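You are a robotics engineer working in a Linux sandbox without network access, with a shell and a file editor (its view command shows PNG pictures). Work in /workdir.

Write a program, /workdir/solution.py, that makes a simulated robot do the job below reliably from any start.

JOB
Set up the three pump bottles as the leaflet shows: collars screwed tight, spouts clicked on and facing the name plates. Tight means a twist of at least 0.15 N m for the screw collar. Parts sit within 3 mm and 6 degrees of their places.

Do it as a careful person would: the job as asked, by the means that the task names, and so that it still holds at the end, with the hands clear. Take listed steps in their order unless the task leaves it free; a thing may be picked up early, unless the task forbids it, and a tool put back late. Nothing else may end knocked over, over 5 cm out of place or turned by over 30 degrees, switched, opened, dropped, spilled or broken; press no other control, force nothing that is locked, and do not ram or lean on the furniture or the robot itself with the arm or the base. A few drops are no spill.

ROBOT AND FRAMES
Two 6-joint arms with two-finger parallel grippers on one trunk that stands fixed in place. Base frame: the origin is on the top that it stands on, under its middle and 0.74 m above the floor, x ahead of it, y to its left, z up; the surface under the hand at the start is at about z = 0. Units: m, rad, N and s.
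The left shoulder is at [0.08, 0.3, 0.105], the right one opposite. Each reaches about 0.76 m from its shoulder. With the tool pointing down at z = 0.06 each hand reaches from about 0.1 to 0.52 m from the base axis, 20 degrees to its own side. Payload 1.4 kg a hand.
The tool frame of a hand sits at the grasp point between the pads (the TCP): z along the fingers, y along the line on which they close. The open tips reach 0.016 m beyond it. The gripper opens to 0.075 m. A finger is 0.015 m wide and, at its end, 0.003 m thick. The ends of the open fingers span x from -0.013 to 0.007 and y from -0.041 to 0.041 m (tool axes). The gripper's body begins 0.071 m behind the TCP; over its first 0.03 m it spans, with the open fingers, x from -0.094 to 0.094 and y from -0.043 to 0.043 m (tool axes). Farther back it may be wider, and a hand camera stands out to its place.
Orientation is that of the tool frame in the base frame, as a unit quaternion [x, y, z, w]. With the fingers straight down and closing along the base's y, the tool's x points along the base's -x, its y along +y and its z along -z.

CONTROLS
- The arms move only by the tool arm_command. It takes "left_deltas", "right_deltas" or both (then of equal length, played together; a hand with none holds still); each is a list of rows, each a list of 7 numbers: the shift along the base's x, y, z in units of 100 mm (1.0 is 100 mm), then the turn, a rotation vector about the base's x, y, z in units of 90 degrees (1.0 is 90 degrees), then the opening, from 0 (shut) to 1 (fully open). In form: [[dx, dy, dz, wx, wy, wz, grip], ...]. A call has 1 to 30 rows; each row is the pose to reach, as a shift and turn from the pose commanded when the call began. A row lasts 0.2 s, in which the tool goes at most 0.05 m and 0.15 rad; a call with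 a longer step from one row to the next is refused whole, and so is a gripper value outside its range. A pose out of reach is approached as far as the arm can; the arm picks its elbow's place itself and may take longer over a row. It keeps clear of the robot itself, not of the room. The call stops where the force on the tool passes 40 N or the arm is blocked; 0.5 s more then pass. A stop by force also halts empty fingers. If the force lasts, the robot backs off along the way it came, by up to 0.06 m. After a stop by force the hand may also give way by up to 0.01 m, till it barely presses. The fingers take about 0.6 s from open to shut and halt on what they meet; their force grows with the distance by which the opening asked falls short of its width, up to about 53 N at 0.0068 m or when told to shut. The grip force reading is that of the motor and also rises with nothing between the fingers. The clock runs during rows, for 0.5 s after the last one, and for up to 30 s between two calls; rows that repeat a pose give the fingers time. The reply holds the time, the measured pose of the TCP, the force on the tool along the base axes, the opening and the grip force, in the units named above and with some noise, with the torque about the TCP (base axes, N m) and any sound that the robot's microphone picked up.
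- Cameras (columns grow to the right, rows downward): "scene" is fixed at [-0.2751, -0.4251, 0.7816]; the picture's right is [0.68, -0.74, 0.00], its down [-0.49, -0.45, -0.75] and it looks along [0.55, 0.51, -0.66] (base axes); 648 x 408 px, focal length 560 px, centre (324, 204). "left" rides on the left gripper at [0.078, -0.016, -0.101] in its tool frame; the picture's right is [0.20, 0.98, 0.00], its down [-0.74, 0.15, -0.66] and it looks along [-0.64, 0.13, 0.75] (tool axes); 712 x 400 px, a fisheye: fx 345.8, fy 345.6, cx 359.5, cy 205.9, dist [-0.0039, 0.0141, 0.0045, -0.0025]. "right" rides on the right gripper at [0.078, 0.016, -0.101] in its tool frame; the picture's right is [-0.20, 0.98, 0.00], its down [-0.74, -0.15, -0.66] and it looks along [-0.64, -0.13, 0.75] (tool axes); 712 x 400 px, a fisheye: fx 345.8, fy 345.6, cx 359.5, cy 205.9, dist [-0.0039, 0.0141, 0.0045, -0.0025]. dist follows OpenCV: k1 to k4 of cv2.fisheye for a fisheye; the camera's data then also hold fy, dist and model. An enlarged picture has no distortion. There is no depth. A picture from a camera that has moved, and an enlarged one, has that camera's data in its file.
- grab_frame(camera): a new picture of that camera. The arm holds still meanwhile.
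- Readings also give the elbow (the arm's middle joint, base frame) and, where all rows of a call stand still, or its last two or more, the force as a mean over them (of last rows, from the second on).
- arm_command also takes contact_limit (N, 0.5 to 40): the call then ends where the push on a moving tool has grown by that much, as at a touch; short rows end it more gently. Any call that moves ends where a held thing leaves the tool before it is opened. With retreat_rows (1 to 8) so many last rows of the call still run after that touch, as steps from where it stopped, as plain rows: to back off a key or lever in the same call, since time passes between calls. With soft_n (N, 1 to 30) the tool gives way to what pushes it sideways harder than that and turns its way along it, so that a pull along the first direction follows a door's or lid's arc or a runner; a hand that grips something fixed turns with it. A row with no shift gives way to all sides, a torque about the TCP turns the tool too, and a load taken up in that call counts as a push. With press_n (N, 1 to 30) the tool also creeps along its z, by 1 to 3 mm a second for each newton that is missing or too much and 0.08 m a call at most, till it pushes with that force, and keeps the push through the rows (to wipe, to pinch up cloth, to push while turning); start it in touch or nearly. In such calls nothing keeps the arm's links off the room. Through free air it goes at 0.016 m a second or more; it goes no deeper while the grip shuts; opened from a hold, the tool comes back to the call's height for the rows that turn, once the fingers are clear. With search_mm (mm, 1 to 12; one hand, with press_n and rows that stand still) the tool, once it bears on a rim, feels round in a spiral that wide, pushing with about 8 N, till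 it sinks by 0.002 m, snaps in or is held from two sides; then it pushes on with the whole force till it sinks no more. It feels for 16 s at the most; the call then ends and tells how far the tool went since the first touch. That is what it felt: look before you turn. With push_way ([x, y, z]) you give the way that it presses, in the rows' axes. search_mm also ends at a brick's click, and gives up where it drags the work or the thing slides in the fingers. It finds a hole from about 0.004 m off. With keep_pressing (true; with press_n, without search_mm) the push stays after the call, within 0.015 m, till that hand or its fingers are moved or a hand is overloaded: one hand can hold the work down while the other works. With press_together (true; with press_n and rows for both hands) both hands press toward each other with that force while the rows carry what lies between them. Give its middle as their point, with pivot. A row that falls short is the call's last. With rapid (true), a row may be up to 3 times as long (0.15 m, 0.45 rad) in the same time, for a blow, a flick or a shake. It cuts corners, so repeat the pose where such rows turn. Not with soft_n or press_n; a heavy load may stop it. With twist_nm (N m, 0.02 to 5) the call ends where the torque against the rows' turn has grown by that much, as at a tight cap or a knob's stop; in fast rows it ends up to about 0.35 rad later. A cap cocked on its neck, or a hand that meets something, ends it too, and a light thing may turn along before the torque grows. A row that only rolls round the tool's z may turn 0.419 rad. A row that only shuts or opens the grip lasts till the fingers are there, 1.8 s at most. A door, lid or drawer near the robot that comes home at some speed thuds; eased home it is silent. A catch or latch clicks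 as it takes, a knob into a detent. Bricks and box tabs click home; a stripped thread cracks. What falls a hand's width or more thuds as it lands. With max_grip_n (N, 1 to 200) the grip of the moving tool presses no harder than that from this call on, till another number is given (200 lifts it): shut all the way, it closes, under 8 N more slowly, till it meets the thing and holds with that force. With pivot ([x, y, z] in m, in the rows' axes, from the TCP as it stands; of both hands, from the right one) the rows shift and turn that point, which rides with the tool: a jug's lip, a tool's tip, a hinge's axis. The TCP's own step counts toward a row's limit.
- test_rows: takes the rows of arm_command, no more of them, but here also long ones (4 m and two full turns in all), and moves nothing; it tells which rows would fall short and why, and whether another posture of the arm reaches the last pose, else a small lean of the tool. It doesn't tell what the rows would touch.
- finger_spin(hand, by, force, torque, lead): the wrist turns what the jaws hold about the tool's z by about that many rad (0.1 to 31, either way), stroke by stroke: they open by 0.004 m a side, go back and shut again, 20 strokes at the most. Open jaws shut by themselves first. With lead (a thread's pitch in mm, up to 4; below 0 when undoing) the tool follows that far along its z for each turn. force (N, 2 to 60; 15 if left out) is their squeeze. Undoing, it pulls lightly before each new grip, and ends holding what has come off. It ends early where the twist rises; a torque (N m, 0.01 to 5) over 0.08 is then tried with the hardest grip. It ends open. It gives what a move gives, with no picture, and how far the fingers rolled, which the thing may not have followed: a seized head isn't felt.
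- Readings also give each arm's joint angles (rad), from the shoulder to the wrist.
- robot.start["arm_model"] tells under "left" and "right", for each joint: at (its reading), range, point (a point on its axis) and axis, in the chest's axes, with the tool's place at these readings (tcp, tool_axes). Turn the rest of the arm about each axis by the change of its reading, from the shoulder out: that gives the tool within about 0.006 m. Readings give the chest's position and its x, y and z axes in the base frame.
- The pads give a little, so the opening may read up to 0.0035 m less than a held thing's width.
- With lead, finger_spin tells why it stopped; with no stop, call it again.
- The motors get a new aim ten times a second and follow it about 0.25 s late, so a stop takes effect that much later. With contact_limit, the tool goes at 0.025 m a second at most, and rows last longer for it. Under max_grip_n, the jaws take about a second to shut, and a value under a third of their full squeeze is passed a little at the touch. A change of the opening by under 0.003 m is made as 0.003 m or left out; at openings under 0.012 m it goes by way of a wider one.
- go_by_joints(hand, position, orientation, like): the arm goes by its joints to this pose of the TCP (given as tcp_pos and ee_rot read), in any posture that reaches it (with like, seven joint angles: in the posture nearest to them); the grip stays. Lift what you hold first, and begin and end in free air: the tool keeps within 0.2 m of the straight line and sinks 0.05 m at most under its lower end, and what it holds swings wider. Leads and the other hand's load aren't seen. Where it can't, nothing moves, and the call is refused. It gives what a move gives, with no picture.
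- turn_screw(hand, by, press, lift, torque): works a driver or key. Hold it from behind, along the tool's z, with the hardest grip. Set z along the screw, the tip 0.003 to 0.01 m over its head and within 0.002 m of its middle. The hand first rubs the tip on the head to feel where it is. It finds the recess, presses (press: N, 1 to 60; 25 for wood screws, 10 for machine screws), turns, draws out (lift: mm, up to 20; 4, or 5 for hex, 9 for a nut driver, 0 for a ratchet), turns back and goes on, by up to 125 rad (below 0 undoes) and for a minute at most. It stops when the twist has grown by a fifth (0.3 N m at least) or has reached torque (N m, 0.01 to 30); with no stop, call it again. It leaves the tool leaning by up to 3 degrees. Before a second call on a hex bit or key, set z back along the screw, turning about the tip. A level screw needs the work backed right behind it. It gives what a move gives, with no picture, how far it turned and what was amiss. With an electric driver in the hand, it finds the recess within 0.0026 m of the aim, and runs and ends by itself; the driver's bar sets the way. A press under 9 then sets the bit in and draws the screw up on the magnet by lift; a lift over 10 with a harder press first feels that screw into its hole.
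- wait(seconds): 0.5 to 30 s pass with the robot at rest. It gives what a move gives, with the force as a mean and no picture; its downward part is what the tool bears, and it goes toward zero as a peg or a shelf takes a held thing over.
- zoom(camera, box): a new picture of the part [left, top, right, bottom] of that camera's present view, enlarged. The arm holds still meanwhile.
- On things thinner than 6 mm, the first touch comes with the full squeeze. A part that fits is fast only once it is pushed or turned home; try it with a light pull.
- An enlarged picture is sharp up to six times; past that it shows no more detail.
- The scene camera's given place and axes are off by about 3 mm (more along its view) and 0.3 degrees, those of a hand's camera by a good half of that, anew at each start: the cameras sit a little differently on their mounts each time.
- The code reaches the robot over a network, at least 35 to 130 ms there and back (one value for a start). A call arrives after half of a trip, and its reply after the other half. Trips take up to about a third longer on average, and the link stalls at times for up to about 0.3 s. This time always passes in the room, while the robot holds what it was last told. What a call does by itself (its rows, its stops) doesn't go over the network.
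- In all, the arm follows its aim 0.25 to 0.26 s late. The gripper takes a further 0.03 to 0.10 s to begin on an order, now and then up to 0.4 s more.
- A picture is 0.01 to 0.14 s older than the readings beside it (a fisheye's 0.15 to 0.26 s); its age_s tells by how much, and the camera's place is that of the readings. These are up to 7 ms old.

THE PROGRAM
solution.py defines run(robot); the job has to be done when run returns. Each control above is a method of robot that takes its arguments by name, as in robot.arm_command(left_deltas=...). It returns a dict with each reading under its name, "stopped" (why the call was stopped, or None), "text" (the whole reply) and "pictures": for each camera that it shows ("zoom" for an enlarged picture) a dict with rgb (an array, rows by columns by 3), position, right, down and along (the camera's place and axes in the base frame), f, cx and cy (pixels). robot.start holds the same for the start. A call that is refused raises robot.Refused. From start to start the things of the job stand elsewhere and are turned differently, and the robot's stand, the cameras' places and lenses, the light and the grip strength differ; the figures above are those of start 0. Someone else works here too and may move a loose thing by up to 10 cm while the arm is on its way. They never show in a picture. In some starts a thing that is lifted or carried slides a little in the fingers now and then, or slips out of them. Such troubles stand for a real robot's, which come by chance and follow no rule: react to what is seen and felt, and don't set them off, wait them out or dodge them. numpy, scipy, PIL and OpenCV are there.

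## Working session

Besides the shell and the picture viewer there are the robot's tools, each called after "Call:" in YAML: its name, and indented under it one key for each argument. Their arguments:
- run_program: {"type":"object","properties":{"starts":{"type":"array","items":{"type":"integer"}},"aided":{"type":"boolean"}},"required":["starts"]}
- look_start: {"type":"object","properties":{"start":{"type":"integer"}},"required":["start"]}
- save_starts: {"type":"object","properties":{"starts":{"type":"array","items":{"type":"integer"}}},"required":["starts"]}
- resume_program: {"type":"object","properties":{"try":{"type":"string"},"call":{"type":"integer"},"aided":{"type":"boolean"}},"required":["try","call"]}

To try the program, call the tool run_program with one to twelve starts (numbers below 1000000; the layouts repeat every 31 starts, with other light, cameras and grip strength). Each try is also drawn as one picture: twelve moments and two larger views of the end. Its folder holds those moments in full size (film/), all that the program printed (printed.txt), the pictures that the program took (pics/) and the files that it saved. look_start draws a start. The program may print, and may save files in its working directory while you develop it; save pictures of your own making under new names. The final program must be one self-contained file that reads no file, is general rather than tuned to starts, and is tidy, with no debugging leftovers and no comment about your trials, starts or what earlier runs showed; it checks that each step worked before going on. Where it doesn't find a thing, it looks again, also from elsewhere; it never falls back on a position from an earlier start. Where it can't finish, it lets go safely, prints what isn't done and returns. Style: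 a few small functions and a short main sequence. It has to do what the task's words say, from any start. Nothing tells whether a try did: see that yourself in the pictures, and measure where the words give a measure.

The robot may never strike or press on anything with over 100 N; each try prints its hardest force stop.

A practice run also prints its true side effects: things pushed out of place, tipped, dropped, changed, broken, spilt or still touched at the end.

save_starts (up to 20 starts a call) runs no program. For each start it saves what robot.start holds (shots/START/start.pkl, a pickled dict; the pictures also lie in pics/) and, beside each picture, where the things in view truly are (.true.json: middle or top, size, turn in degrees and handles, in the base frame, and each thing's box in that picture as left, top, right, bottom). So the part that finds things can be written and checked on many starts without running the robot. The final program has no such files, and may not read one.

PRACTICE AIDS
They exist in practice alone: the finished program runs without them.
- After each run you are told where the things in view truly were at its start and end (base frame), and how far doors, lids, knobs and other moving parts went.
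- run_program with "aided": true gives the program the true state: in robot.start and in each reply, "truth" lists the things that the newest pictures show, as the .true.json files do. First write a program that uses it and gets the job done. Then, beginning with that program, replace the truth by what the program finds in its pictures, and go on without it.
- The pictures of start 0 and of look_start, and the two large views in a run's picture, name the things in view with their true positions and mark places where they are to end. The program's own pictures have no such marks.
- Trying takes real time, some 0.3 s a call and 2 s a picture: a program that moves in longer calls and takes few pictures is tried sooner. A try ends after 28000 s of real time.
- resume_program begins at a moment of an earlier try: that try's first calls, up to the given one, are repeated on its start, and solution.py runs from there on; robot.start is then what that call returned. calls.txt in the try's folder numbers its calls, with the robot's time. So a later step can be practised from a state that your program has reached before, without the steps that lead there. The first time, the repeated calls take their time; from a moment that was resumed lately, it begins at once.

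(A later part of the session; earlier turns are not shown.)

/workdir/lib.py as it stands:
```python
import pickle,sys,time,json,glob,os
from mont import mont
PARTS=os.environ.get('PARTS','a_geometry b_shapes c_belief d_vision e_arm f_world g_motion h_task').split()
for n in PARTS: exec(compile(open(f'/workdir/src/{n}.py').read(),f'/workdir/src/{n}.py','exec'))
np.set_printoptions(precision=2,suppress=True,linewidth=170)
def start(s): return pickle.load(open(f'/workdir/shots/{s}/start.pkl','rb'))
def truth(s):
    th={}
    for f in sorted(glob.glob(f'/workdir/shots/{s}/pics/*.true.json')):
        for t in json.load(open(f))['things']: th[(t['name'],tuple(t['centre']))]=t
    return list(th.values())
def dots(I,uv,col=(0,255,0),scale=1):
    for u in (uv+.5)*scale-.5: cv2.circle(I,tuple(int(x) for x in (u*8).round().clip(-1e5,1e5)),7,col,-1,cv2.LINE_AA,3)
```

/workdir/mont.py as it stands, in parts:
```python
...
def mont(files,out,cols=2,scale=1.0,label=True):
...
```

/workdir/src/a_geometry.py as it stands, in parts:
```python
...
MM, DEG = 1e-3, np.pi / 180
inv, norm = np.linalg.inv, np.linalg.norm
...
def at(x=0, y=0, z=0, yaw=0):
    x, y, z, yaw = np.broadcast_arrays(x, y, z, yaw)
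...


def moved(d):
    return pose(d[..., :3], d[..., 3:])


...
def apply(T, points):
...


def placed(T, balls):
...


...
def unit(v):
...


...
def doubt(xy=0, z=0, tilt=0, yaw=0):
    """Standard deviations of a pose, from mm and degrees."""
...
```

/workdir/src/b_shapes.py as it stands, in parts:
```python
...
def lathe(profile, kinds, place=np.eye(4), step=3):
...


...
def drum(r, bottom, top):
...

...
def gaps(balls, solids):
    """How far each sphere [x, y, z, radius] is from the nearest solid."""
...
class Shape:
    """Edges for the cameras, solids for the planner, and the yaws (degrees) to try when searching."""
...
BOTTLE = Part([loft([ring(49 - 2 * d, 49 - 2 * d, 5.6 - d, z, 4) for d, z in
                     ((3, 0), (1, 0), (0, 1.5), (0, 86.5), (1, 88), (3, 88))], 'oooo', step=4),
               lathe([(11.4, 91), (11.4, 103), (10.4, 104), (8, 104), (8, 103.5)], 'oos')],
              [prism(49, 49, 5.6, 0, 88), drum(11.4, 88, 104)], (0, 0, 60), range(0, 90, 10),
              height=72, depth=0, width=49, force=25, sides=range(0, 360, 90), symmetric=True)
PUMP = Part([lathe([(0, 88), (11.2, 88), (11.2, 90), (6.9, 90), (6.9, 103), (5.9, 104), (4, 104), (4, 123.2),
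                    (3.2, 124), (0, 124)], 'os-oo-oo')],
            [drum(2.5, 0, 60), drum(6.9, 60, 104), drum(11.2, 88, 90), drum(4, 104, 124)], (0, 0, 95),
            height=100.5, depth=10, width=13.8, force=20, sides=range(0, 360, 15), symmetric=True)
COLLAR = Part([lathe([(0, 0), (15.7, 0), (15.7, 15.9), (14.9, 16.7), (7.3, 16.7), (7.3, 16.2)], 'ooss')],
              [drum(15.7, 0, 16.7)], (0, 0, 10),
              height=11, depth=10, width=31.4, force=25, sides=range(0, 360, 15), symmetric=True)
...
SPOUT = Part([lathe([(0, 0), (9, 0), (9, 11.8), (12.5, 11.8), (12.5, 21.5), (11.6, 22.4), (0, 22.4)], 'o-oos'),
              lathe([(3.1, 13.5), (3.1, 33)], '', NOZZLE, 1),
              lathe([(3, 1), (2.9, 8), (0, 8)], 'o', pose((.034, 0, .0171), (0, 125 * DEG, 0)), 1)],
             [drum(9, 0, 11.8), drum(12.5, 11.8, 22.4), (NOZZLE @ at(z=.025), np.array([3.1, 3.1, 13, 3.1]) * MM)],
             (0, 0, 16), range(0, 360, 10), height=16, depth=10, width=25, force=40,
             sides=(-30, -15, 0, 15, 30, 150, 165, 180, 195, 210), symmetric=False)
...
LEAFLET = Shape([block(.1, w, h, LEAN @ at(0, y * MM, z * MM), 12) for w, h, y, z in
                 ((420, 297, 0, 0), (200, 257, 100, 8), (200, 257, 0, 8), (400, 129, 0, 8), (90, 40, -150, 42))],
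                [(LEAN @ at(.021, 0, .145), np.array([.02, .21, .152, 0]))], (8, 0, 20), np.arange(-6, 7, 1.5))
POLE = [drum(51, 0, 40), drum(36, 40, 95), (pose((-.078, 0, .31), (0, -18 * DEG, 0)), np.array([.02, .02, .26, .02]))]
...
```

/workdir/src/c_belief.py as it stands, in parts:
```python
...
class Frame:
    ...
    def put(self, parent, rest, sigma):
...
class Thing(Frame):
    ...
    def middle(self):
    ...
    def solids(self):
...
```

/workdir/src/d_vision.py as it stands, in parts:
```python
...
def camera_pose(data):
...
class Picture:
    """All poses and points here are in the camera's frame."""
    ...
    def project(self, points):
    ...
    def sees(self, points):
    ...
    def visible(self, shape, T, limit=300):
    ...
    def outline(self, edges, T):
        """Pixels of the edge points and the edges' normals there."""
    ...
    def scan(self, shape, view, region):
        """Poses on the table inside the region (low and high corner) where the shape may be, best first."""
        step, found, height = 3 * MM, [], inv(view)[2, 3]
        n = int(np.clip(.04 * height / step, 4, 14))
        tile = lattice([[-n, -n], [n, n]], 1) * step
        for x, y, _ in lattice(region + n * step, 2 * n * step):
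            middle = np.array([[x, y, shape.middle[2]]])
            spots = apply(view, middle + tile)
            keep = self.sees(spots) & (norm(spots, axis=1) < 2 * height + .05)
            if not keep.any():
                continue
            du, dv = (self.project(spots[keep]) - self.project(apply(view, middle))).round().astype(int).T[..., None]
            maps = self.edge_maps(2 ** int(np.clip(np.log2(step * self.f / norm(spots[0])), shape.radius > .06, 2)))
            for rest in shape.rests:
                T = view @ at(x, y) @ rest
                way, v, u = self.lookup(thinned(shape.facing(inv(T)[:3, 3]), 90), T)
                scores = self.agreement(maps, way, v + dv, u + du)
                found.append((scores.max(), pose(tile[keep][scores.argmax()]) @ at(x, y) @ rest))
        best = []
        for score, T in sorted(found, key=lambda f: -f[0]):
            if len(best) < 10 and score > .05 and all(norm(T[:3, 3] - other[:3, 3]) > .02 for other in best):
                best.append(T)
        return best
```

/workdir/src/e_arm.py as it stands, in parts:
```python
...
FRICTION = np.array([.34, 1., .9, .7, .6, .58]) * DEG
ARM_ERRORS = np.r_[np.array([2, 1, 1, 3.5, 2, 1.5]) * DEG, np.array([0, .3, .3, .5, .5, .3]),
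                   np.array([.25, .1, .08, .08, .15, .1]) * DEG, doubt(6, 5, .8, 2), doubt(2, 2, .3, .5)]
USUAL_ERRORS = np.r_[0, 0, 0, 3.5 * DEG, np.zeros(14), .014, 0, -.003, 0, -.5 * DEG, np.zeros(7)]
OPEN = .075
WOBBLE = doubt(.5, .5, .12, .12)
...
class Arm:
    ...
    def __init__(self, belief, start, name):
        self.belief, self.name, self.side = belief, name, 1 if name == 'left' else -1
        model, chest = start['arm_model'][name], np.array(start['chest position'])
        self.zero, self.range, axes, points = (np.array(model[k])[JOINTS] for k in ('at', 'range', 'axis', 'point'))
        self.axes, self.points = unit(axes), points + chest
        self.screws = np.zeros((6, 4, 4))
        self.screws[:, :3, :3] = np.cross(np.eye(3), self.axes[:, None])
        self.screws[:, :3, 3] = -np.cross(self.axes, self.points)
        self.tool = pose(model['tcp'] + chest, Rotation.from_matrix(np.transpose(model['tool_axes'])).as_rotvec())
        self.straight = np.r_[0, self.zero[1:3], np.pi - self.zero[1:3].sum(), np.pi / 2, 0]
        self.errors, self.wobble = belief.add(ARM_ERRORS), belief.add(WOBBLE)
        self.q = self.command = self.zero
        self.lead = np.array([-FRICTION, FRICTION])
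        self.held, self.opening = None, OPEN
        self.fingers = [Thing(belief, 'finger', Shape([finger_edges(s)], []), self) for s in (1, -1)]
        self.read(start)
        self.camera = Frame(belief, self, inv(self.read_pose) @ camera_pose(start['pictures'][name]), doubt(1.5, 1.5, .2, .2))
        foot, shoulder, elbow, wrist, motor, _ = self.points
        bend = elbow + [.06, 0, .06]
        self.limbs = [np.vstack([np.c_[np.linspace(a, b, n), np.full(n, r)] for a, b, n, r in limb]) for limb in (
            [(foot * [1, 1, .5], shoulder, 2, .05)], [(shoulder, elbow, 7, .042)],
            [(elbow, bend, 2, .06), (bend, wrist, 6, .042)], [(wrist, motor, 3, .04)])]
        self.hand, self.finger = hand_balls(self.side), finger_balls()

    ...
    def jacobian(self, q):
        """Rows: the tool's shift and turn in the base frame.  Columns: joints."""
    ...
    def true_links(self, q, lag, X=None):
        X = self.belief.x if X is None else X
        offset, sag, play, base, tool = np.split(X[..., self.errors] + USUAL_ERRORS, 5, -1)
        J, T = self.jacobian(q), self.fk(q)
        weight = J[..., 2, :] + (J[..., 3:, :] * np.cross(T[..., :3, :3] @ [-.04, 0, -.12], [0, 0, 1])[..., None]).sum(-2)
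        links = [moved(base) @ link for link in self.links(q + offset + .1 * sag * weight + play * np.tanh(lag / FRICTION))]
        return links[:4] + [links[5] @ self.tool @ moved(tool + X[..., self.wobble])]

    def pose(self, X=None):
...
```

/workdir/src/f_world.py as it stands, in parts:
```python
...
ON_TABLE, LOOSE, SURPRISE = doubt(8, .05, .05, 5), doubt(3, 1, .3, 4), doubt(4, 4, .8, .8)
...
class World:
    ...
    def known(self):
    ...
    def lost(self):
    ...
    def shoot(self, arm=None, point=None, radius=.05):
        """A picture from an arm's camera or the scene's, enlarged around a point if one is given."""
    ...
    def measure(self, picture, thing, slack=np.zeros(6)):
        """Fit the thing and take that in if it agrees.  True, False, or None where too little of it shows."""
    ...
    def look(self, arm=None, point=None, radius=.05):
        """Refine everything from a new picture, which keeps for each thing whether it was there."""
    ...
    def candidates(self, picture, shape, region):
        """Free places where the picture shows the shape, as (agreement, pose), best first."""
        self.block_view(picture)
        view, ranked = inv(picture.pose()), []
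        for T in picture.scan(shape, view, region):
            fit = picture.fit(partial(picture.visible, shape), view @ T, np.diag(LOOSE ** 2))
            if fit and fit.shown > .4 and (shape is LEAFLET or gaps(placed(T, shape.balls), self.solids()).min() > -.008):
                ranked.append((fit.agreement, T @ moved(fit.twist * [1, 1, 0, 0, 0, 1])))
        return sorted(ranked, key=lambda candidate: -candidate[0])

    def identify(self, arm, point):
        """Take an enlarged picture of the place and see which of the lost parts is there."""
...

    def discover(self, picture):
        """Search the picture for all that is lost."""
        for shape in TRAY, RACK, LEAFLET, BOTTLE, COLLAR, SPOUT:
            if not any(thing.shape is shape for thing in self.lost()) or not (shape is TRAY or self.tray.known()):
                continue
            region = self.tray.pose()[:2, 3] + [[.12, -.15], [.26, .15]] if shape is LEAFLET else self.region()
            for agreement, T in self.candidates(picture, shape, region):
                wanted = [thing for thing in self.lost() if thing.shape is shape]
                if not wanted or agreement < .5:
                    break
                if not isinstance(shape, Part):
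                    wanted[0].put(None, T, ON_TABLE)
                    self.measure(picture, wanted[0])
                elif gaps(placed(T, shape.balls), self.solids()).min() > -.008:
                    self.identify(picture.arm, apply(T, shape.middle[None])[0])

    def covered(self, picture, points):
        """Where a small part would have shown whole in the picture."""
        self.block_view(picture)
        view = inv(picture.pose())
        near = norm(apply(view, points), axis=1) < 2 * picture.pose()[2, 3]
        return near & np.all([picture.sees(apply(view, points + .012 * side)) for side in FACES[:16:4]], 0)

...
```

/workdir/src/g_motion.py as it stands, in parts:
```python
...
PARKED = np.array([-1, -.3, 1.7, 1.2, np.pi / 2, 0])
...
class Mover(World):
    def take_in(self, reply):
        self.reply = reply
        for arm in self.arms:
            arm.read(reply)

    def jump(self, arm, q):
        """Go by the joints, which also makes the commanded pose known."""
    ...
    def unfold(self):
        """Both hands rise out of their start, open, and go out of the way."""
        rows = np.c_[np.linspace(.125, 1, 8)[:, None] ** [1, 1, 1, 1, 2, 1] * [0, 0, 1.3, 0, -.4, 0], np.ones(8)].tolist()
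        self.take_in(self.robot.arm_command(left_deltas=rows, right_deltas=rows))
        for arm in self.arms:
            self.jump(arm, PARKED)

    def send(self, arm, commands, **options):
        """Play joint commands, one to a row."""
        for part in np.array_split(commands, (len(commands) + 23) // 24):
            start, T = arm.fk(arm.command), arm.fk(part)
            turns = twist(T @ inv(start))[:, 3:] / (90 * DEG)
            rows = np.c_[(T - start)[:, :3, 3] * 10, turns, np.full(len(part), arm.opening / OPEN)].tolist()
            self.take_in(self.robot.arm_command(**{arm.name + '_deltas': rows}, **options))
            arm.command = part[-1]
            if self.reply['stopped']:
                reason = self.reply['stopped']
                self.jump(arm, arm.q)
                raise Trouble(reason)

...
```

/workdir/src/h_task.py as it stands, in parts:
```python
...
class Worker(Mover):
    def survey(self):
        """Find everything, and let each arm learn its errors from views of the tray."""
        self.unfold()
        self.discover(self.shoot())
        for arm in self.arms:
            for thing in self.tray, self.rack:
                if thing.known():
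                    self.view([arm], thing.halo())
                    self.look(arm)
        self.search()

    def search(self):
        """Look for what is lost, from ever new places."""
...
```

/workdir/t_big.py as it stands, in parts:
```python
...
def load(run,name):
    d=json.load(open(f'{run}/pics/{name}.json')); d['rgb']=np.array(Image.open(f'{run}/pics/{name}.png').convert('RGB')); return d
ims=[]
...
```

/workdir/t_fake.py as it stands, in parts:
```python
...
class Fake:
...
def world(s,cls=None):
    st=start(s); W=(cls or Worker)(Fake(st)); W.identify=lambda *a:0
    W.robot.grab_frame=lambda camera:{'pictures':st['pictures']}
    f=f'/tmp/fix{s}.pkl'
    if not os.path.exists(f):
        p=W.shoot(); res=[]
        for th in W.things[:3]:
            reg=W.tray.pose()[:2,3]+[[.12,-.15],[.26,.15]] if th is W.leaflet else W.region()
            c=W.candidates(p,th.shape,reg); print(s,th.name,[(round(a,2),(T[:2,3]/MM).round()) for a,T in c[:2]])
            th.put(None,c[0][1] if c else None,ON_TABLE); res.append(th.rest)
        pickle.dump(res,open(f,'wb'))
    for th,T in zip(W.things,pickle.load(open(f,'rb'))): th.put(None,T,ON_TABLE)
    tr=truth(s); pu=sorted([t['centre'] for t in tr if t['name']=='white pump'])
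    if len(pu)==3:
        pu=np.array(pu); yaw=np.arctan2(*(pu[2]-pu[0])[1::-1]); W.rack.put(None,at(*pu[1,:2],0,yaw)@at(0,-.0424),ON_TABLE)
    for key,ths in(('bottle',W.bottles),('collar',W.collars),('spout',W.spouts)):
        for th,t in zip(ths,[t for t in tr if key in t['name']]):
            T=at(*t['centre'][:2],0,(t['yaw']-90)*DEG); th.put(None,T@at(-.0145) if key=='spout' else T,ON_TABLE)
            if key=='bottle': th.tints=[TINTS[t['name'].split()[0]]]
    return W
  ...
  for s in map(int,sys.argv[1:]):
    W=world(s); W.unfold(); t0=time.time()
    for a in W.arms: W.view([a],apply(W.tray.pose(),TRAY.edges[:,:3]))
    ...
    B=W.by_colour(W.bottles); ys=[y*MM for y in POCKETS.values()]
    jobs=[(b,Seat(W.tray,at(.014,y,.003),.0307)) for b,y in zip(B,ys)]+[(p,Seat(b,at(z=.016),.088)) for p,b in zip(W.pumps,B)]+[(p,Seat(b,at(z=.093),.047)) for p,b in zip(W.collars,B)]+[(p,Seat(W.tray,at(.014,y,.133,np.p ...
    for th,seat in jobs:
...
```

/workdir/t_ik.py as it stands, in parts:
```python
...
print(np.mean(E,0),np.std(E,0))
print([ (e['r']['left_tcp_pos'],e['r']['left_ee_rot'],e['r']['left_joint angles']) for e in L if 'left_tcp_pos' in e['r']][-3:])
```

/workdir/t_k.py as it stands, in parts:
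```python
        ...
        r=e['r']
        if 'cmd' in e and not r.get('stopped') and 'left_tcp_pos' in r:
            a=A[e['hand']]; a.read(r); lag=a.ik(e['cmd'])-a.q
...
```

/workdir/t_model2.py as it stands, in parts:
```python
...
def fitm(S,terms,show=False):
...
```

View /tmp/a.png

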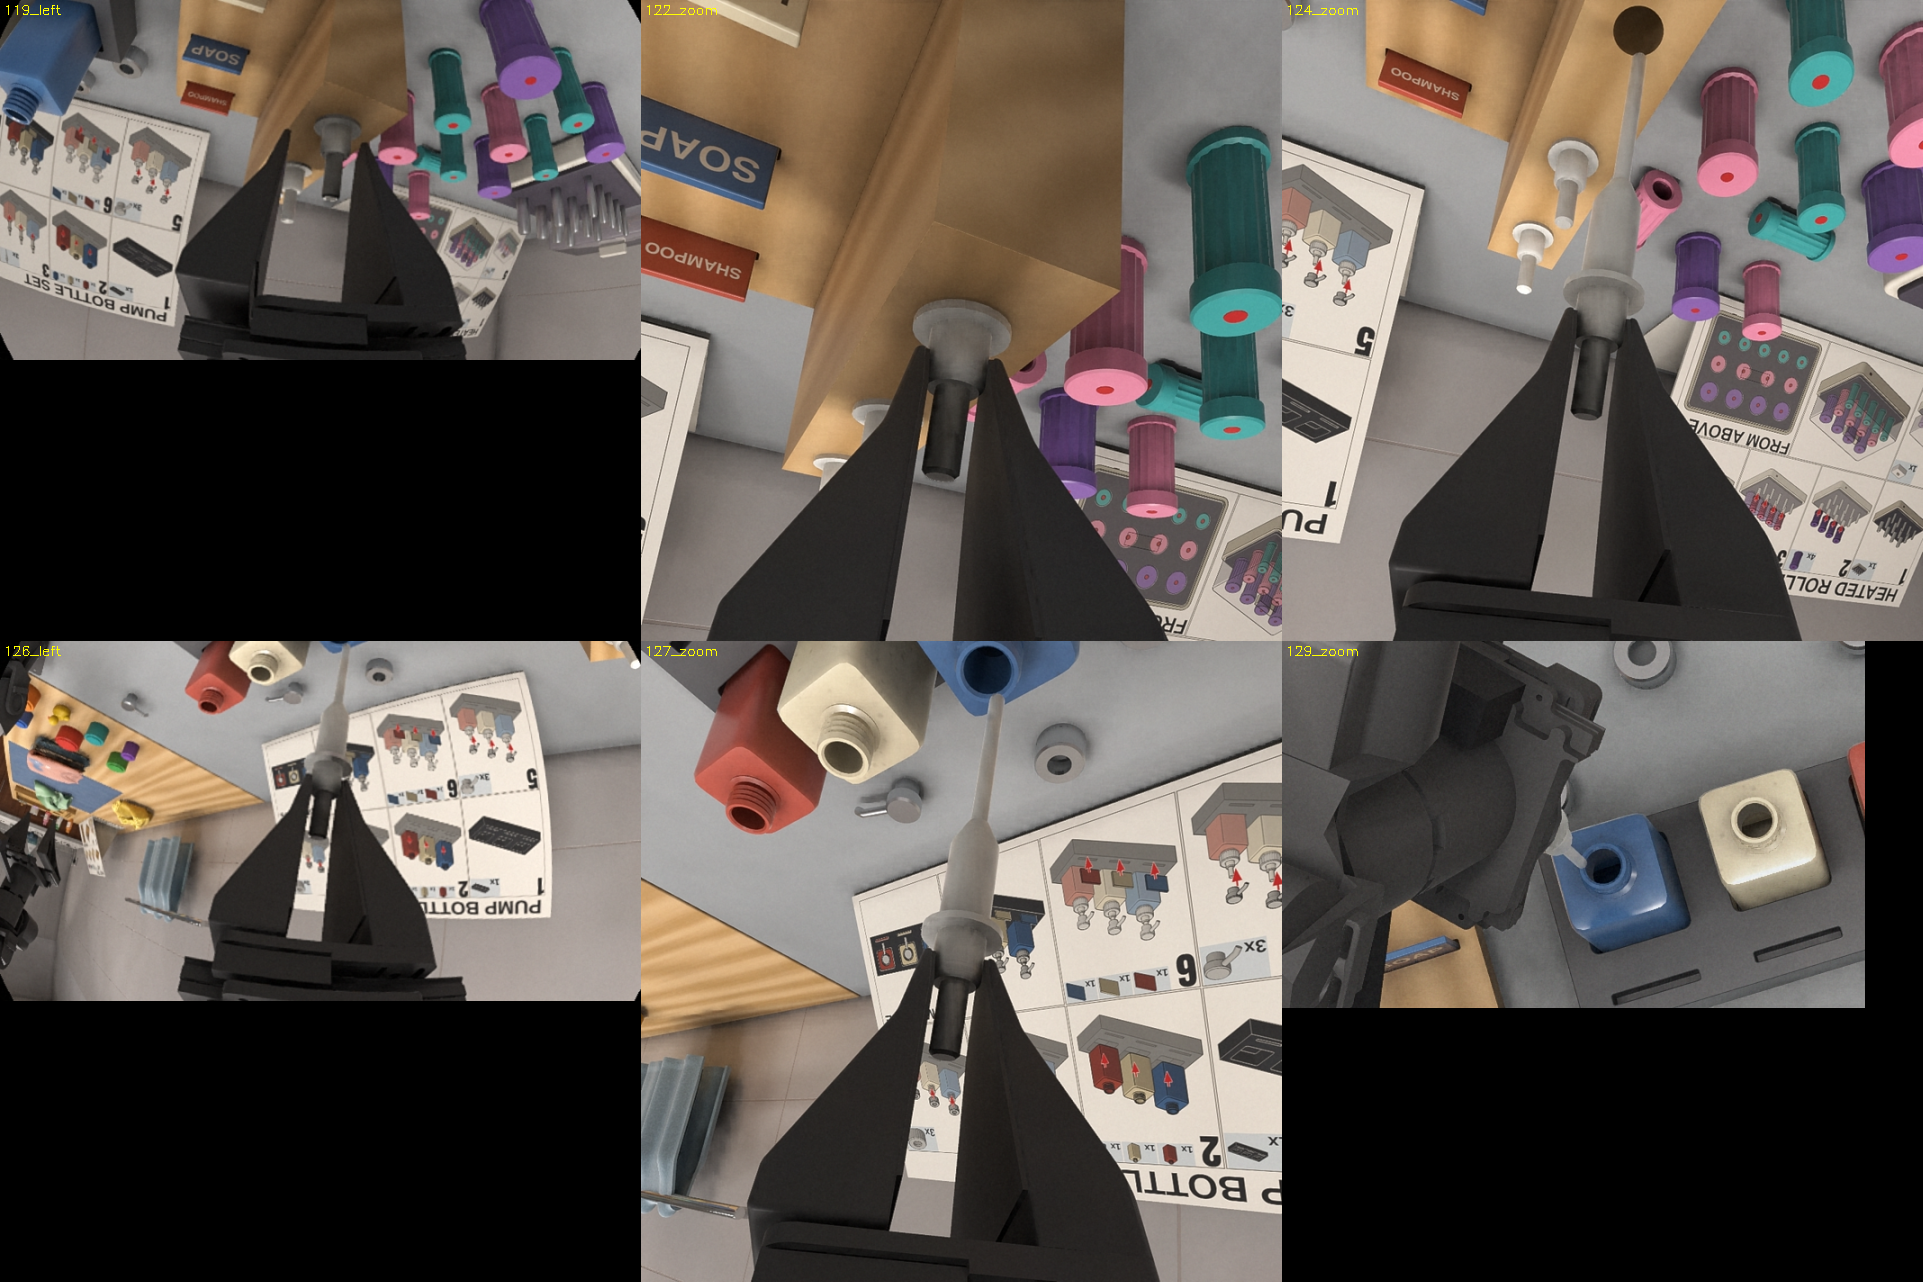

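```bash
cd /workdir && cat > t_prof.py <<'EOF'
from t_fake import *
from PIL import Image
def load(run,name):
    d=json.load(open(f'{run}/pics/{name}.json')); d['rgb']=np.array(Image.open(f'{run}/pics/{name}.png').convert('RGB')); return d
run='runs/006_start12'
w=load(run,'126_left'); tool_cam=None
st=pickle.load(open(run+'/ck_pump.pkl','rb')); rest=inv(pose(st['start']['left_tcp_pos'],Rotation.from_quat(st['start']['left_ee_rot']).as_rotvec()))@camera_pose(st['start']['pictures']['left'])
read=st['arms'][0][5]; d=load(run,'127_zoom'); p=Picture(d)
T=inv(camera_pose(d))@read@st['things'][6][1]
fit=p.fit(partial(p.visible,PUMP),T,np.diag(doubt(3,3,3,0.01)**2)); T=T@moved(fit.twist); print(fit.agreement,fit.twist/[MM,MM,MM,DEG,DEG,DEG])
full=Shape([lathe([(0,0),(2.4,0),(2.4,48),(6.5,58),(6.5,88),(11.2,88),(11.2,90),(6.9,90),(6.9,103),(5.9,104),(4,104),(4,123.2),(3.2,124),(0,124)],'ooo-os-oo-oo')],PUMP.solids[1:])
fit=p.fit(partial(p.visible,full),T,np.diag(doubt(1,1,3,0.01)**2)); T=T@moved(fit.twist); print(fit.agreement,fit.twist/[MM,MM,MM,DEG,DEG,DEG])
eye=inv(T)[:3,3]; side=unit(np.cross(eye,[0,0,1]))
r,z=np.meshgrid(np.arange(-14,14,.1),np.arange(128,-12,-.1)); P=(r[...,None]*side+z[...,None]*[0,0,1])*MM
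uv=p.project(apply(T,P.reshape(-1,3))).reshape(r.shape+(2,)).astype(np.float32)
I=cv2.remap(d['rgb'][...,::-1].copy(),uv,None,cv2.INTER_CUBIC)
for zz in range(-10,128,10): cv2.putText(I,str(zz),(0,int((128-zz)*10)+4),0,.5,(0,255,0),1); I[int((128-zz)*10),30:50]=(0,255,0)
for rr in range(-12,13,2): I[::20,int((rr+14)*10)]=(0,0,255)
J=d['rgb'][...,::-1].copy(); dots(J,p.outline(p.visible(full,T)[0],T)[0]); print(eye/MM)
mont([I,cv2.resize(J,None,fx=1.6,fy=1.6)],'/tmp/a.png',2)
EOF
python3 t_prof.py
```

```text
0.8828828828828829 [ 0.79 -1.53 -2.33  1.13  1.33 -0.  ]
0.8316326530612245 [-0.11  0.23 -0.04  0.09  0.11 -0.  ]
[-117.68  -44.31  160.55]
```

View /tmp/a.png

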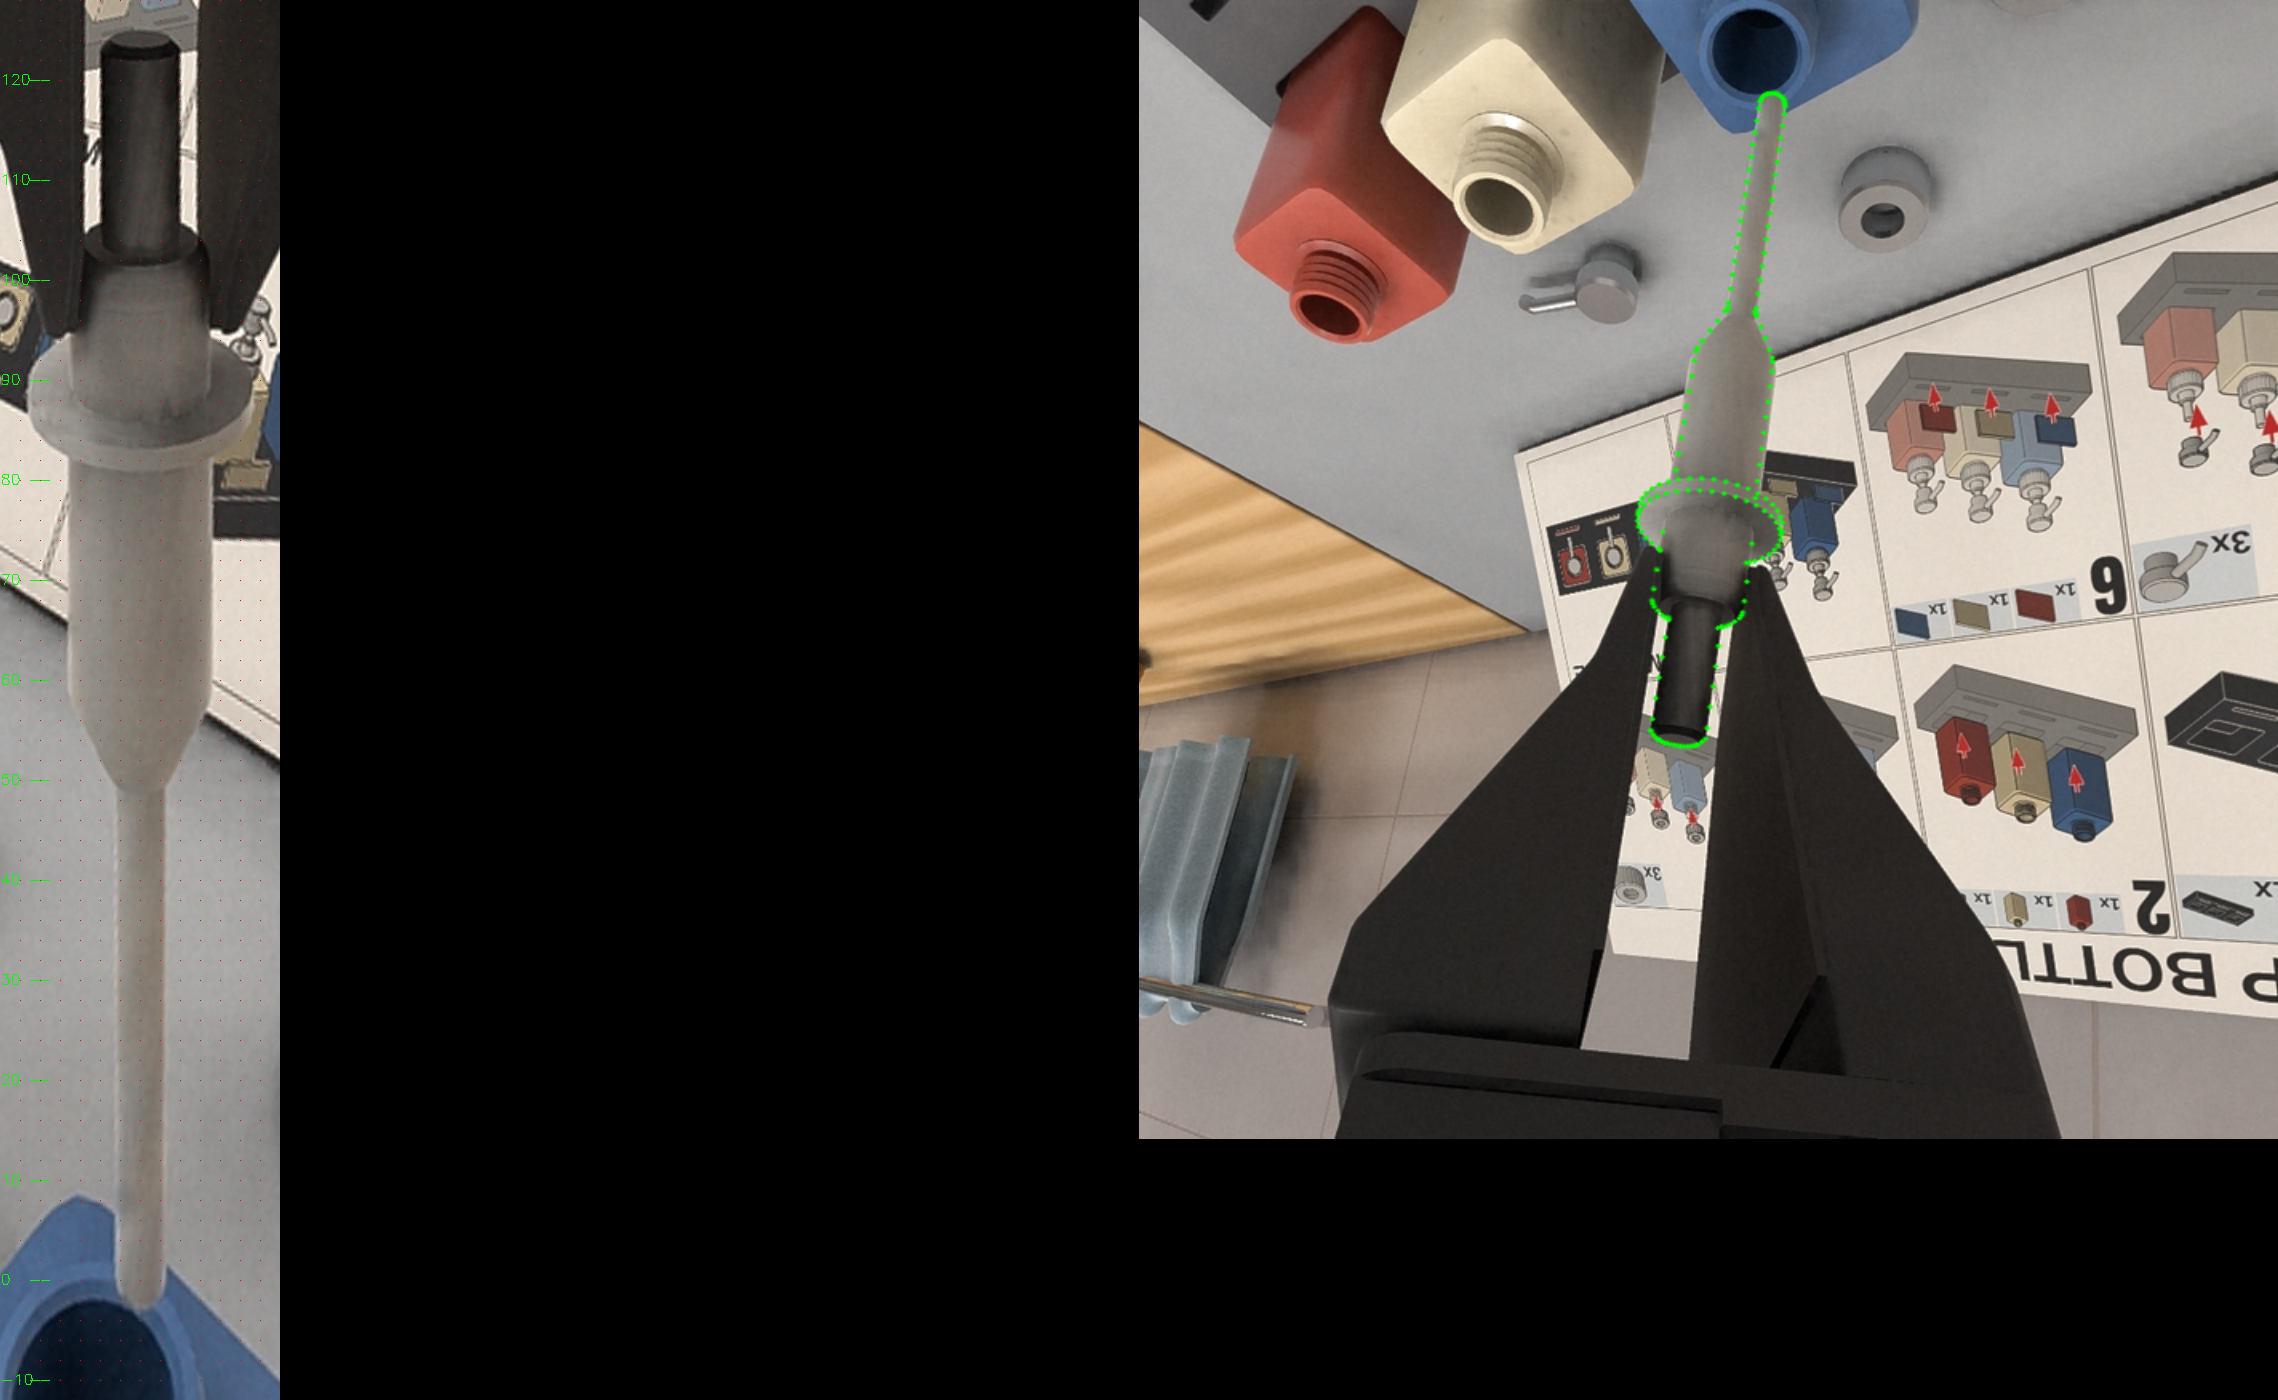

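```bash
cd /workdir && cat t_model2.py; echo ------; cat t_model3.py; grep -c "look" runs/009_start13/printed.txt; grep "look . w" runs/009_start13/printed.txt | awk '{print $5,$6,$7,$8,$9,$10,$11,$12}' | sed 's/].*//' | tail -42 | paste - - 
```

```text
from t_model import *
sets=[load(run,name) for run in('008_start38','008_start43') for name in('left','right')]
W=np.array([.5*MM]*3+[.1*DEG]*3)
def grav(a,q,com=(-.04,0,-.12)):
    J,T=a.jacobian(q),a.fk(q)
    return J[...,2,:]+(J[...,3:,:]*np.cross(T[...,:3,:3]@np.array(com),[0,0,1])[...,None]).sum(-2)
def fitm(S,terms,show=False):
    a,q,lag,tools,sig,D=S
    sizes={'off':6,'sag':6,'play':6,'base':6,'tool':6,'gplay':6,'gain':6,'sin':12,'sin2':12,'links':24,'lag':6,'com':2}
    pri={'off':5*DEG,'sag':5,'play':DEG,'base':np.r_[[.01]*3,[2*DEG]*3],'tool':np.r_[[.005]*3,[2*DEG]*3],'gplay':2*DEG,'gain':.05,'sin':3*DEG,'sin2':2*DEG,'links':np.tile(np.r_[[.003]*3,[DEG]*3],4),'lag':1,'com':.05}
    prior=np.concatenate([np.ones(sizes[t])*pri[t] for t in terms])
    def model(x):
        p=dict(zip(terms,np.split(x*prior,np.cumsum([sizes[t] for t in terms])[:-1]))); g=lambda k:p.get(k,np.zeros(sizes[k]))
        w=grav(a,q,np.r_[g('com'),0]+[-.04,0,-.12])
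        qq=q+g('off')+.1*g('sag')*w+g('play')*np.tanh(lag/FRICTION)+g('gplay')*np.tanh(w/.01)+g('gain')*(q-a.zero)+g('sin')[:6]*np.sin(q)+g('sin')[6:]*np.cos(q)+g('sin2')[:6]*np.sin(2*q)+g('sin2')[6:]*np.cos(2*q)+g('lag')*lag
        ang=(qq-a.zero)[...,None,None]; turns=np.eye(4)+np.sin(ang)*a.screws+(1-np.cos(ang))*(a.screws@a.screws)
        T=pose(a.points[0])@moved(g('base'))@pose(-a.points[0])
        for j in range(6):
            if 1<=j<=4: T=T@pose(a.points[j])@moved(g('links')[6*j-6:6*j])@pose(-a.points[j])
            T=T@turns[:,j]
        return T@a.tool@moved(g('tool')),p
    res=lambda x:twist(inv(model(x)[0])@tools)
    r=least_squares(lambda x:np.r_[(res(x)/W).ravel(),x],np.zeros(len(prior)),loss='soft_l1',f_scale=2)
    e=res(r.x)/U6
    if show:
        for k,v in model(r.x)[1].items(): print('   ',k,v/(U6 if k in('base','tool') else 1 if k in('sag','gain','lag') else MM if k=='com' else np.tile(U6,4) if k=='links' else DEG))
    return e,model(r.x)
if __name__=='__main__':
  B=['off','sag','play','base','tool']
  for terms in (['off'],['off','base','tool'],B,B+['gplay'],B+['gain'],B+['sin'],B+['sin2'],B+['links'],B+['com'],B+['gplay','gain'],B+['gplay','sin']):
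    print(terms); print('  ',*[np.sqrt((fitm(S,terms)[0]**2).mean(0)) for S in sets])
------
from t_model2 import *
B=['off','sag','play','base','tool']
ims=[]
for S in sets:
    a,q,lag,tools,sig,D=S
    e,(T,p)=fitm(S,B,True)
    dq=(a.ik(tools)-a.ik(T))/DEG+p['play']*np.tanh(lag/FRICTION)/DEG
    small=np.r_[False,abs(np.diff(q,axis=0)).max(1)<.05]
    print('small',np.sqrt((e[small]**2).mean(0)),'big',np.sqrt((e[~small]**2).mean(0)))
    w=grav(a,q); step=np.r_[np.zeros((1,6)),np.diff(q,axis=0)]
    I=np.full((3*160,6*300,3),255,np.uint8)
    for r,F in enumerate((lag,w,step)):
        for j in range(6):
            f=F[:,j]; f=(f-f.min())/(np.ptp(f)+1e-9); cv2.rectangle(I,(j*300,r*160),(j*300+299,r*160+159),(200,200,200)); cv2.line(I,(j*300,r*160+80),(j*300+299,r*160+80),(220,220,220))
            for x,y,s_ in zip(f,dq[:,j],small): cv2.circle(I,(int(j*300+10+x*280),int(r*160+80-y*35)),3,(0,0,255) if s_ else (0,0,0),-1)
    ims.append(I)
cv2.imwrite('/tmp/m.png',np.vstack(ims[:3:2]))
87
[-0.3 -0. 0.1 -0.1 0.1 0. 	[ 1.5 -0.3 0.6 0.1 -0. -0.1
[ 0. 1.4 0.1 0.2 0. -0.4	[-0.4 -2.9 -0.7 -0.3 -0.2 -0.4
[-1.6 -1.2 0.1 -0.1 0.4 0. 	[ 0.6 -0.5 -0.5 0.3 0. 0.1
[-0.4 -0.4 -0.1 0.1 -0.1 -0.2	[ 1.5 -0.3 0.7 0.3 -0.2 0.1
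[-0. -0.2 -0.4 0.1 0. 0. 	[ 1. 0.4 -0.5 -0. 0. 0.1
[-0.2 -0. -0.1 0.1 -0. -0. 	[-0.6 -0.1 0.3 -0. 0.2 -0.1
[-0.4 0.1 -0.5 0.1 0.1 0. 	[-0.8 0.5 -0.3 -0.1 -0. 0.1
[-0.4 0.1 0.1 0.1 0.1 -0.1	[ 0.5 -1. -0.1 -0.1 0. 0. 
[ 0.3 -0.6 -0.3 -0. 0.1 0.3	[-0.1 -0.7 0.1 0.1 -0.1 -0.2
[-0. -0.1 -0.2 0.1 0. 0. 	[-0.5 0.5 -0.2 0.1 -0.1 -0. 
[ 0.5 0.3 -0.4 0.1 0.1 0. 	[-0.4 -0.4 -0.2 0.2 0. 0.1
[ 0.3 0.5 -0.5 0.1 -0. -0.1	[-1. 0.7 -0.4 -0.1 -0.1 0.2
[ 0.3 -0.2 -0.1 -0.1 0.1 -0.2	[-0.4 -0.1 1.1 -0.2 0.2 -0.2
[-1.3 -0.3 0.6 0.1 -0.2 0. 	[ 0.8 -0.5 -1.3 0.2 -0. -0. 
[-1.7 -0.4 0.9 -0. 0.2 -0.2	[ 1.7 0.4 0.1 -0.2 -0.2 -0. 
[ 1.4 -1.1 -1.5 0. 0.5 -0.2	[-0.9 -1.1 -0.1 0. 0.1 -0. 
[-0.4 0.1 -0.2 -0. -0.1 0. 	[-1. -0.2 -0.4 0.1 0.1 -0. 
[-0.3 0.5 -0.2 -0.1 0.1 -0.1	[-0.2 -0.2 -0.6 0.1 0.2 0. 
[-0.4 0. 0.8 0. -0.2 -0.1	[ 0.3 -0.5 -0.4 -0. -0.1 0. 
[ 0.1 0.6 0.3 0. -0. 0. 	[-1.1 -0.1 -0.4 0.1 0.1 0. 
[ 0.2 0.7 -0.2 0. 0. 0.2	tr98 ra93 bo93 bo94 pu80 pu88 pu90 co80
```

```bash
cd /workdir && cat > t_model4.py <<'EOF'
import re
src=open('t_model2.py').read().replace("for run in('008_start38','008_start43')","for run in('009_start13',)").split("if __name__")[0]
exec(src)
B=['off','sag','play','base','tool']
for terms in (B,B+['gplay'],B+['gain'],B+['sin'],B+['lag']):
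    print(terms); print('  ',*[np.sqrt((fitm(S,terms)[0]**2).mean(0)) for S in sets])
for S in sets: fitm(S,B,True)
EOF
timeout 500 python3 t_model4.py; cat t_model.py | head -12
```

```text
['off', 'sag', 'play', 'base', 'tool']
   [0.38 0.39 0.36 0.07 0.09 0.06] [0.58 0.32 0.49 0.1  0.1  0.09]
['off', 'sag', 'play', 'base', 'tool', 'gplay']
   [0.31 0.35 0.35 0.07 0.07 0.06] [0.52 0.33 0.48 0.1  0.1  0.09]
['off', 'sag', 'play', 'base', 'tool', 'gain']
   [0.35 0.37 0.37 0.07 0.08 0.05] [0.57 0.3  0.45 0.09 0.1  0.09]
['off', 'sag', 'play', 'base', 'tool', 'sin']
   [0.31 0.36 0.36 0.07 0.07 0.05] [0.5  0.3  0.43 0.08 0.09 0.08]
['off', 'sag', 'play', 'base', 'tool', 'lag']
   [0.39 0.36 0.36 0.07 0.08 0.05] [0.58 0.33 0.47 0.1  0.09 0.08]
    off [-0.2  -0.08 -0.09  3.02  0.12 -0.04]
    sag [ 0.   -0.22  0.12 -0.92 -1.71 -0.39]
    play [-0.24 -0.09 -0.05 -0.07 -0.09 -0.11]
    base [ 9.78 -0.46 -5.26  0.1  -0.68  0.03]
    tool [-0.79  0.12 -0.07  0.07 -0.07 -0.01]
    off [ 0.02  0.12 -0.   -4.45  0.4  -0.21]
    sag [ 0.   -0.15 -0.07 -0.43 -1.   -0.51]
    play [-0.2  -0.01 -0.02 -0.05 -0.12 -0.09]
    base [-18.47   1.43  -0.47   0.11  -0.93   0.  ]
    tool [-0.84 -0.25  0.14  0.06  0.02 -0.  ]
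from lib import *
from scipy.optimize import least_squares
U6=np.array([MM]*3+[DEG]*3)
def load(run,name):
    c=pickle.load(open(f'runs/{run}/cal.pkl','rb')); B=Belief(); a=Arm(B,c['start'],name)
    D=[d for d in c['D'] if d['arm']==name]
    # anchor the world on the truth
    est=np.array([T[:2,3] for n,T in c['things'] if n in('bottle','collar','pump')]); pairs=[]
    for t in c['truth']:
        if any(k in t['name'] for k in('square bottle','collar','white pump')): p=np.array(t['centre'][:2]); pairs.append((est[norm(est-p,axis=1).argmin()],p))
    E,P=map(np.array,zip(*pairs)); r=least_squares(lambda v:(apply(at(v[0],v[1],0,v[2]),np.c_[E,0*E[:,0]])[:,:2]-P).ravel(),np.zeros(3))
    tray=at(r.x[0],r.x[1],0,r.x[2])@c['things'][0][1]
```

```bash
cd /workdir && python3 - <<'EOF'
import re
def sub(f,a,b):
    s=open(f).read(); assert s.count(a)==1,(f,a,s.count(a)); open(f,'w').write(s.replace(a,b))
sub('src/e_arm.py','''ARM_ERRORS = np.r_[np.array([2, 1, 1, 3.5, 2, 1.5]) * DEG, np.array([0, .3, .3, .5, .5, .3]),
                   np.array([.25, .1, .08, .08, .15, .1]) * DEG, doubt(6, 5, .8, 2), doubt(2, 2, .3, .5)]
USUAL_ERRORS = np.r_[0, 0, 0, 3.5 * DEG, np.zeros(14), .014, 0, -.003, 0, -.5 * DEG, np.zeros(7)]
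''','''# Spread of the joints' offsets, sag and play, of the arm's foot and of the tool's mount.
ARM_ERRORS = np.r_[np.array([1, 1, 1, 4, 1.5, 1.5]) * DEG, np.array([0, .3, .3, .8, 1.2, .5]),
                   np.array([.25, .1, .08, .08, .15, .15]) * DEG, doubt(6, 6, .9, 1.5), doubt(1.5, 1.5, .3, .5)]
''')
sub('src/e_arm.py','''np.split(X[..., self.errors] + USUAL_ERRORS, 5, -1)
''','''np.split(X[..., self.errors], 5, -1)
        base = base - offset @ self.shifts
''')
sub('src/e_arm.py','''        self.errors, self.wobble =''','''        self.shifts = self.jacobian(self.zero).T * [1, 1, 1, 0, 0, 0]
        self.errors, self.wobble =''')
sub('src/b_shapes.py','''lathe([(0, 88), (11.2, 88), (11.2, 90), (6.9, 90), (6.9, 103), (5.9, 104), (4, 104), (4, 123.2),
                    (3.2, 124), (0, 124)], 'os-oo-oo')],
            [drum(2.5, 0, 60), drum(6.9, 60, 104),''','''lathe([(0, 0), (2.4, 0), (2.4, 52), (7, 62), (7, 88), (11.2, 88), (11.2, 90), (6.9, 90), (6.9, 103),
                    (5.9, 104), (4, 104), (4, 123.2), (3.2, 124), (0, 124)], 'o-o-os-oo-oo')],
            [drum(2.4, 0, 62), drum(6.9, 62, 104),''')
sub('src/b_shapes.py','(8, 0, 20), np.arange(-6, 7, 1.5))','(60, 0, 100), np.arange(-6, 7, 1.5))')
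sub('src/d_vision.py','keep = self.sees(spots) & (norm','keep = (self.inside if shape is LEAFLET else self.sees)(spots) & (norm')
sub('src/f_world.py','''as (agreement, pose), best first''','''as (merit, pose), best first''')
sub('src/f_world.py','''ranked.append((fit.agreement, T @''','''ranked.append((fit.agreement * min(1, fit.shown + .3), T @''')
s=open('src/f_world.py').read()
a=s.index('    def discover'); b=s.index('    def covered')
s=s[:a]+'''    def discover(self, picture):
        """Search the picture for all that is lost, the big things first."""
        for thing, needed in (self.tray, .82), (self.rack, .8), (self.leaflet, .62):
            if not thing.known() and (thing is self.tray or self.tray.known()):
                region = self.tray.pose()[:2, 3] + [[.12, -.15], [.26, .15]] if thing is self.leaflet else self.region()
                for merit, T in self.candidates(picture, thing.shape, region)[:1]:
                    if merit > needed:
                        thing.put(None, T, ON_TABLE)
                        self.measure(picture, thing)
        for shape in BOTTLE, COLLAR, SPOUT:
            def wanted():
                return all(isinstance(thing.shape, Part) for thing in self.lost()) and shape in [thing.shape for thing in self.lost()]
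            for merit, T in self.candidates(picture, shape, self.region()) if wanted() else []:
                if merit > .45 and wanted() and gaps(placed(T, shape.balls), self.solids()).min() > -.008:
                    self.identify(picture.arm, apply(T, shape.middle[None])[0])

'''+s[b:]
open('src/f_world.py','w').write(s)
sub('src/g_motion.py','''        """Both hands rise out of their start, open, and go out of the way."""''','''        """Both hands rise out of their start and open."""''')
sub('src/g_motion.py','''        for arm in self.arms:
            self.jump(arm, PARKED)

    def send''','''
    def send''')
sub('src/h_task.py','''        self.unfold()
        self.discover(self.shoot())
''','''        self.discover(self.shoot())
        self.unfold()
        for swing in -1, 0, .7:
            for arm in self.arms:
                self.jump(arm, np.r_[swing, PARKED[1:]])
            self.discover(self.look())
            if self.tray.known() and self.rack.known() and self.leaflet.known():
                break
''')
sub('t_fake.py',"W=world(s); W.unfold();","W=world(s); W.unfold(); [W.jump(a,PARKED) for a in W.arms];")
s=open('t_fake.py').read().replace("at(.014,y,.003),.0307","at(.014,y,.008),.0257").replace("at(.014,y,.133,np.pi)","at(.014,y,.138,np.pi)"); open('t_fake.py','w').write(s)
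EOF
cat > t_big.py <<'EOF'
from t_fake import *
for s in map(int,sys.argv[1:]):
    st=start(s); W=Worker(Fake(st)); W.robot.grab_frame=lambda camera:{'pictures':st['pictures']}; n=[]
    W.identify=lambda *a:n.append(1); t0=time.time()
    p=W.shoot(); W.discover(p)
    print(s,[(th.name,(th.pose()[:2,3]/MM).round().tolist()) for th in W.things[:3] if th.known()],len(n),f'{time.time()-t0:.0f}s',flush=True)
EOF
(timeout 500 python3 t_big.py 0 1 2 3 4 5 6 7 8 9 > /tmp/o1 2>&1 &  timeout 500 python3 t_big.py 10 11 12 13 14 15 16 17 18 19 > /tmp/o2 2>&1; wait); cat /tmp/o1 /tmp/o2
```

```text
0 [('tray', [338.0, 53.0]), ('rack', [310.0, 269.0]), ('leaflet', [527.0, 25.0])] 18 19s
1 [('tray', [342.0, -39.0]), ('rack', [375.0, 167.0]), ('leaflet', [520.0, -157.0])] 26 16s
2 [] 0 4s
3 [('tray', [337.0, -141.0]), ('rack', [386.0, 59.0]), ('leaflet', [535.0, -152.0])] 23 18s
4 [('tray', [344.0, -43.0]), ('rack', [370.0, 191.0]), ('leaflet', [539.0, -46.0])] 24 23s
5 [('tray', [341.0, -138.0]), ('rack', [406.0, 110.0]), ('leaflet', [524.0, -45.0])] 25 18s
6 [('tray', [336.0, 58.0]), ('rack', [329.0, 291.0]), ('leaflet', [534.0, 47.0])] 16 14s
7 [('tray', [339.0, -39.0]), ('rack', [359.0, 170.0]), ('leaflet', [530.0, -64.0])] 23 13s
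8 [('tray', [346.0, 65.0]), ('rack', [427.0, 272.0]), ('leaflet', [546.0, 58.0])] 20 14s
9 [('tray', [295.0, 2.0]), ('rack', [330.0, 231.0]), ('leaflet', [496.0, -7.0])] 24 18s
10 [('tray', [346.0, -93.0]), ('rack', [354.0, 135.0]), ('leaflet', [505.0, -42.0])] 21 18s
11 [('tray', [342.0, -142.0]), ('rack', [412.0, 77.0]), ('leaflet', [540.0, -154.0])] 25 13s
12 [('tray', [291.0, 18.0]), ('rack', [305.0, 238.0]), ('leaflet', [489.0, 7.0])] 21 21s
13 [] 0 2s
14 [('tray', [333.0, 57.0]), ('rack', [342.0, 294.0]), ('leaflet', [533.0, 50.0])] 21 23s
15 [('tray', [339.0, 62.0]), ('rack', [354.0, 280.0]), ('leaflet', [537.0, 53.0])] 22 20s
16 [('tray', [341.0, 59.0]), ('rack', [397.0, 296.0]), ('leaflet', [537.0, 33.0])] 22 14s
17 [('tray', [344.0, 62.0]), ('rack', [410.0, 286.0]), ('leaflet', [543.0, 53.0])] 18 14s
18 [('tray', [342.0, -38.0]), ('rack', [422.0, 195.0]), ('leaflet', [542.0, -49.0])] 24 14s
19 [('tray', [339.0, -41.0]), ('rack', [409.0, 203.0]), ('leaflet', [540.0, -51.0])] 22 17s
```

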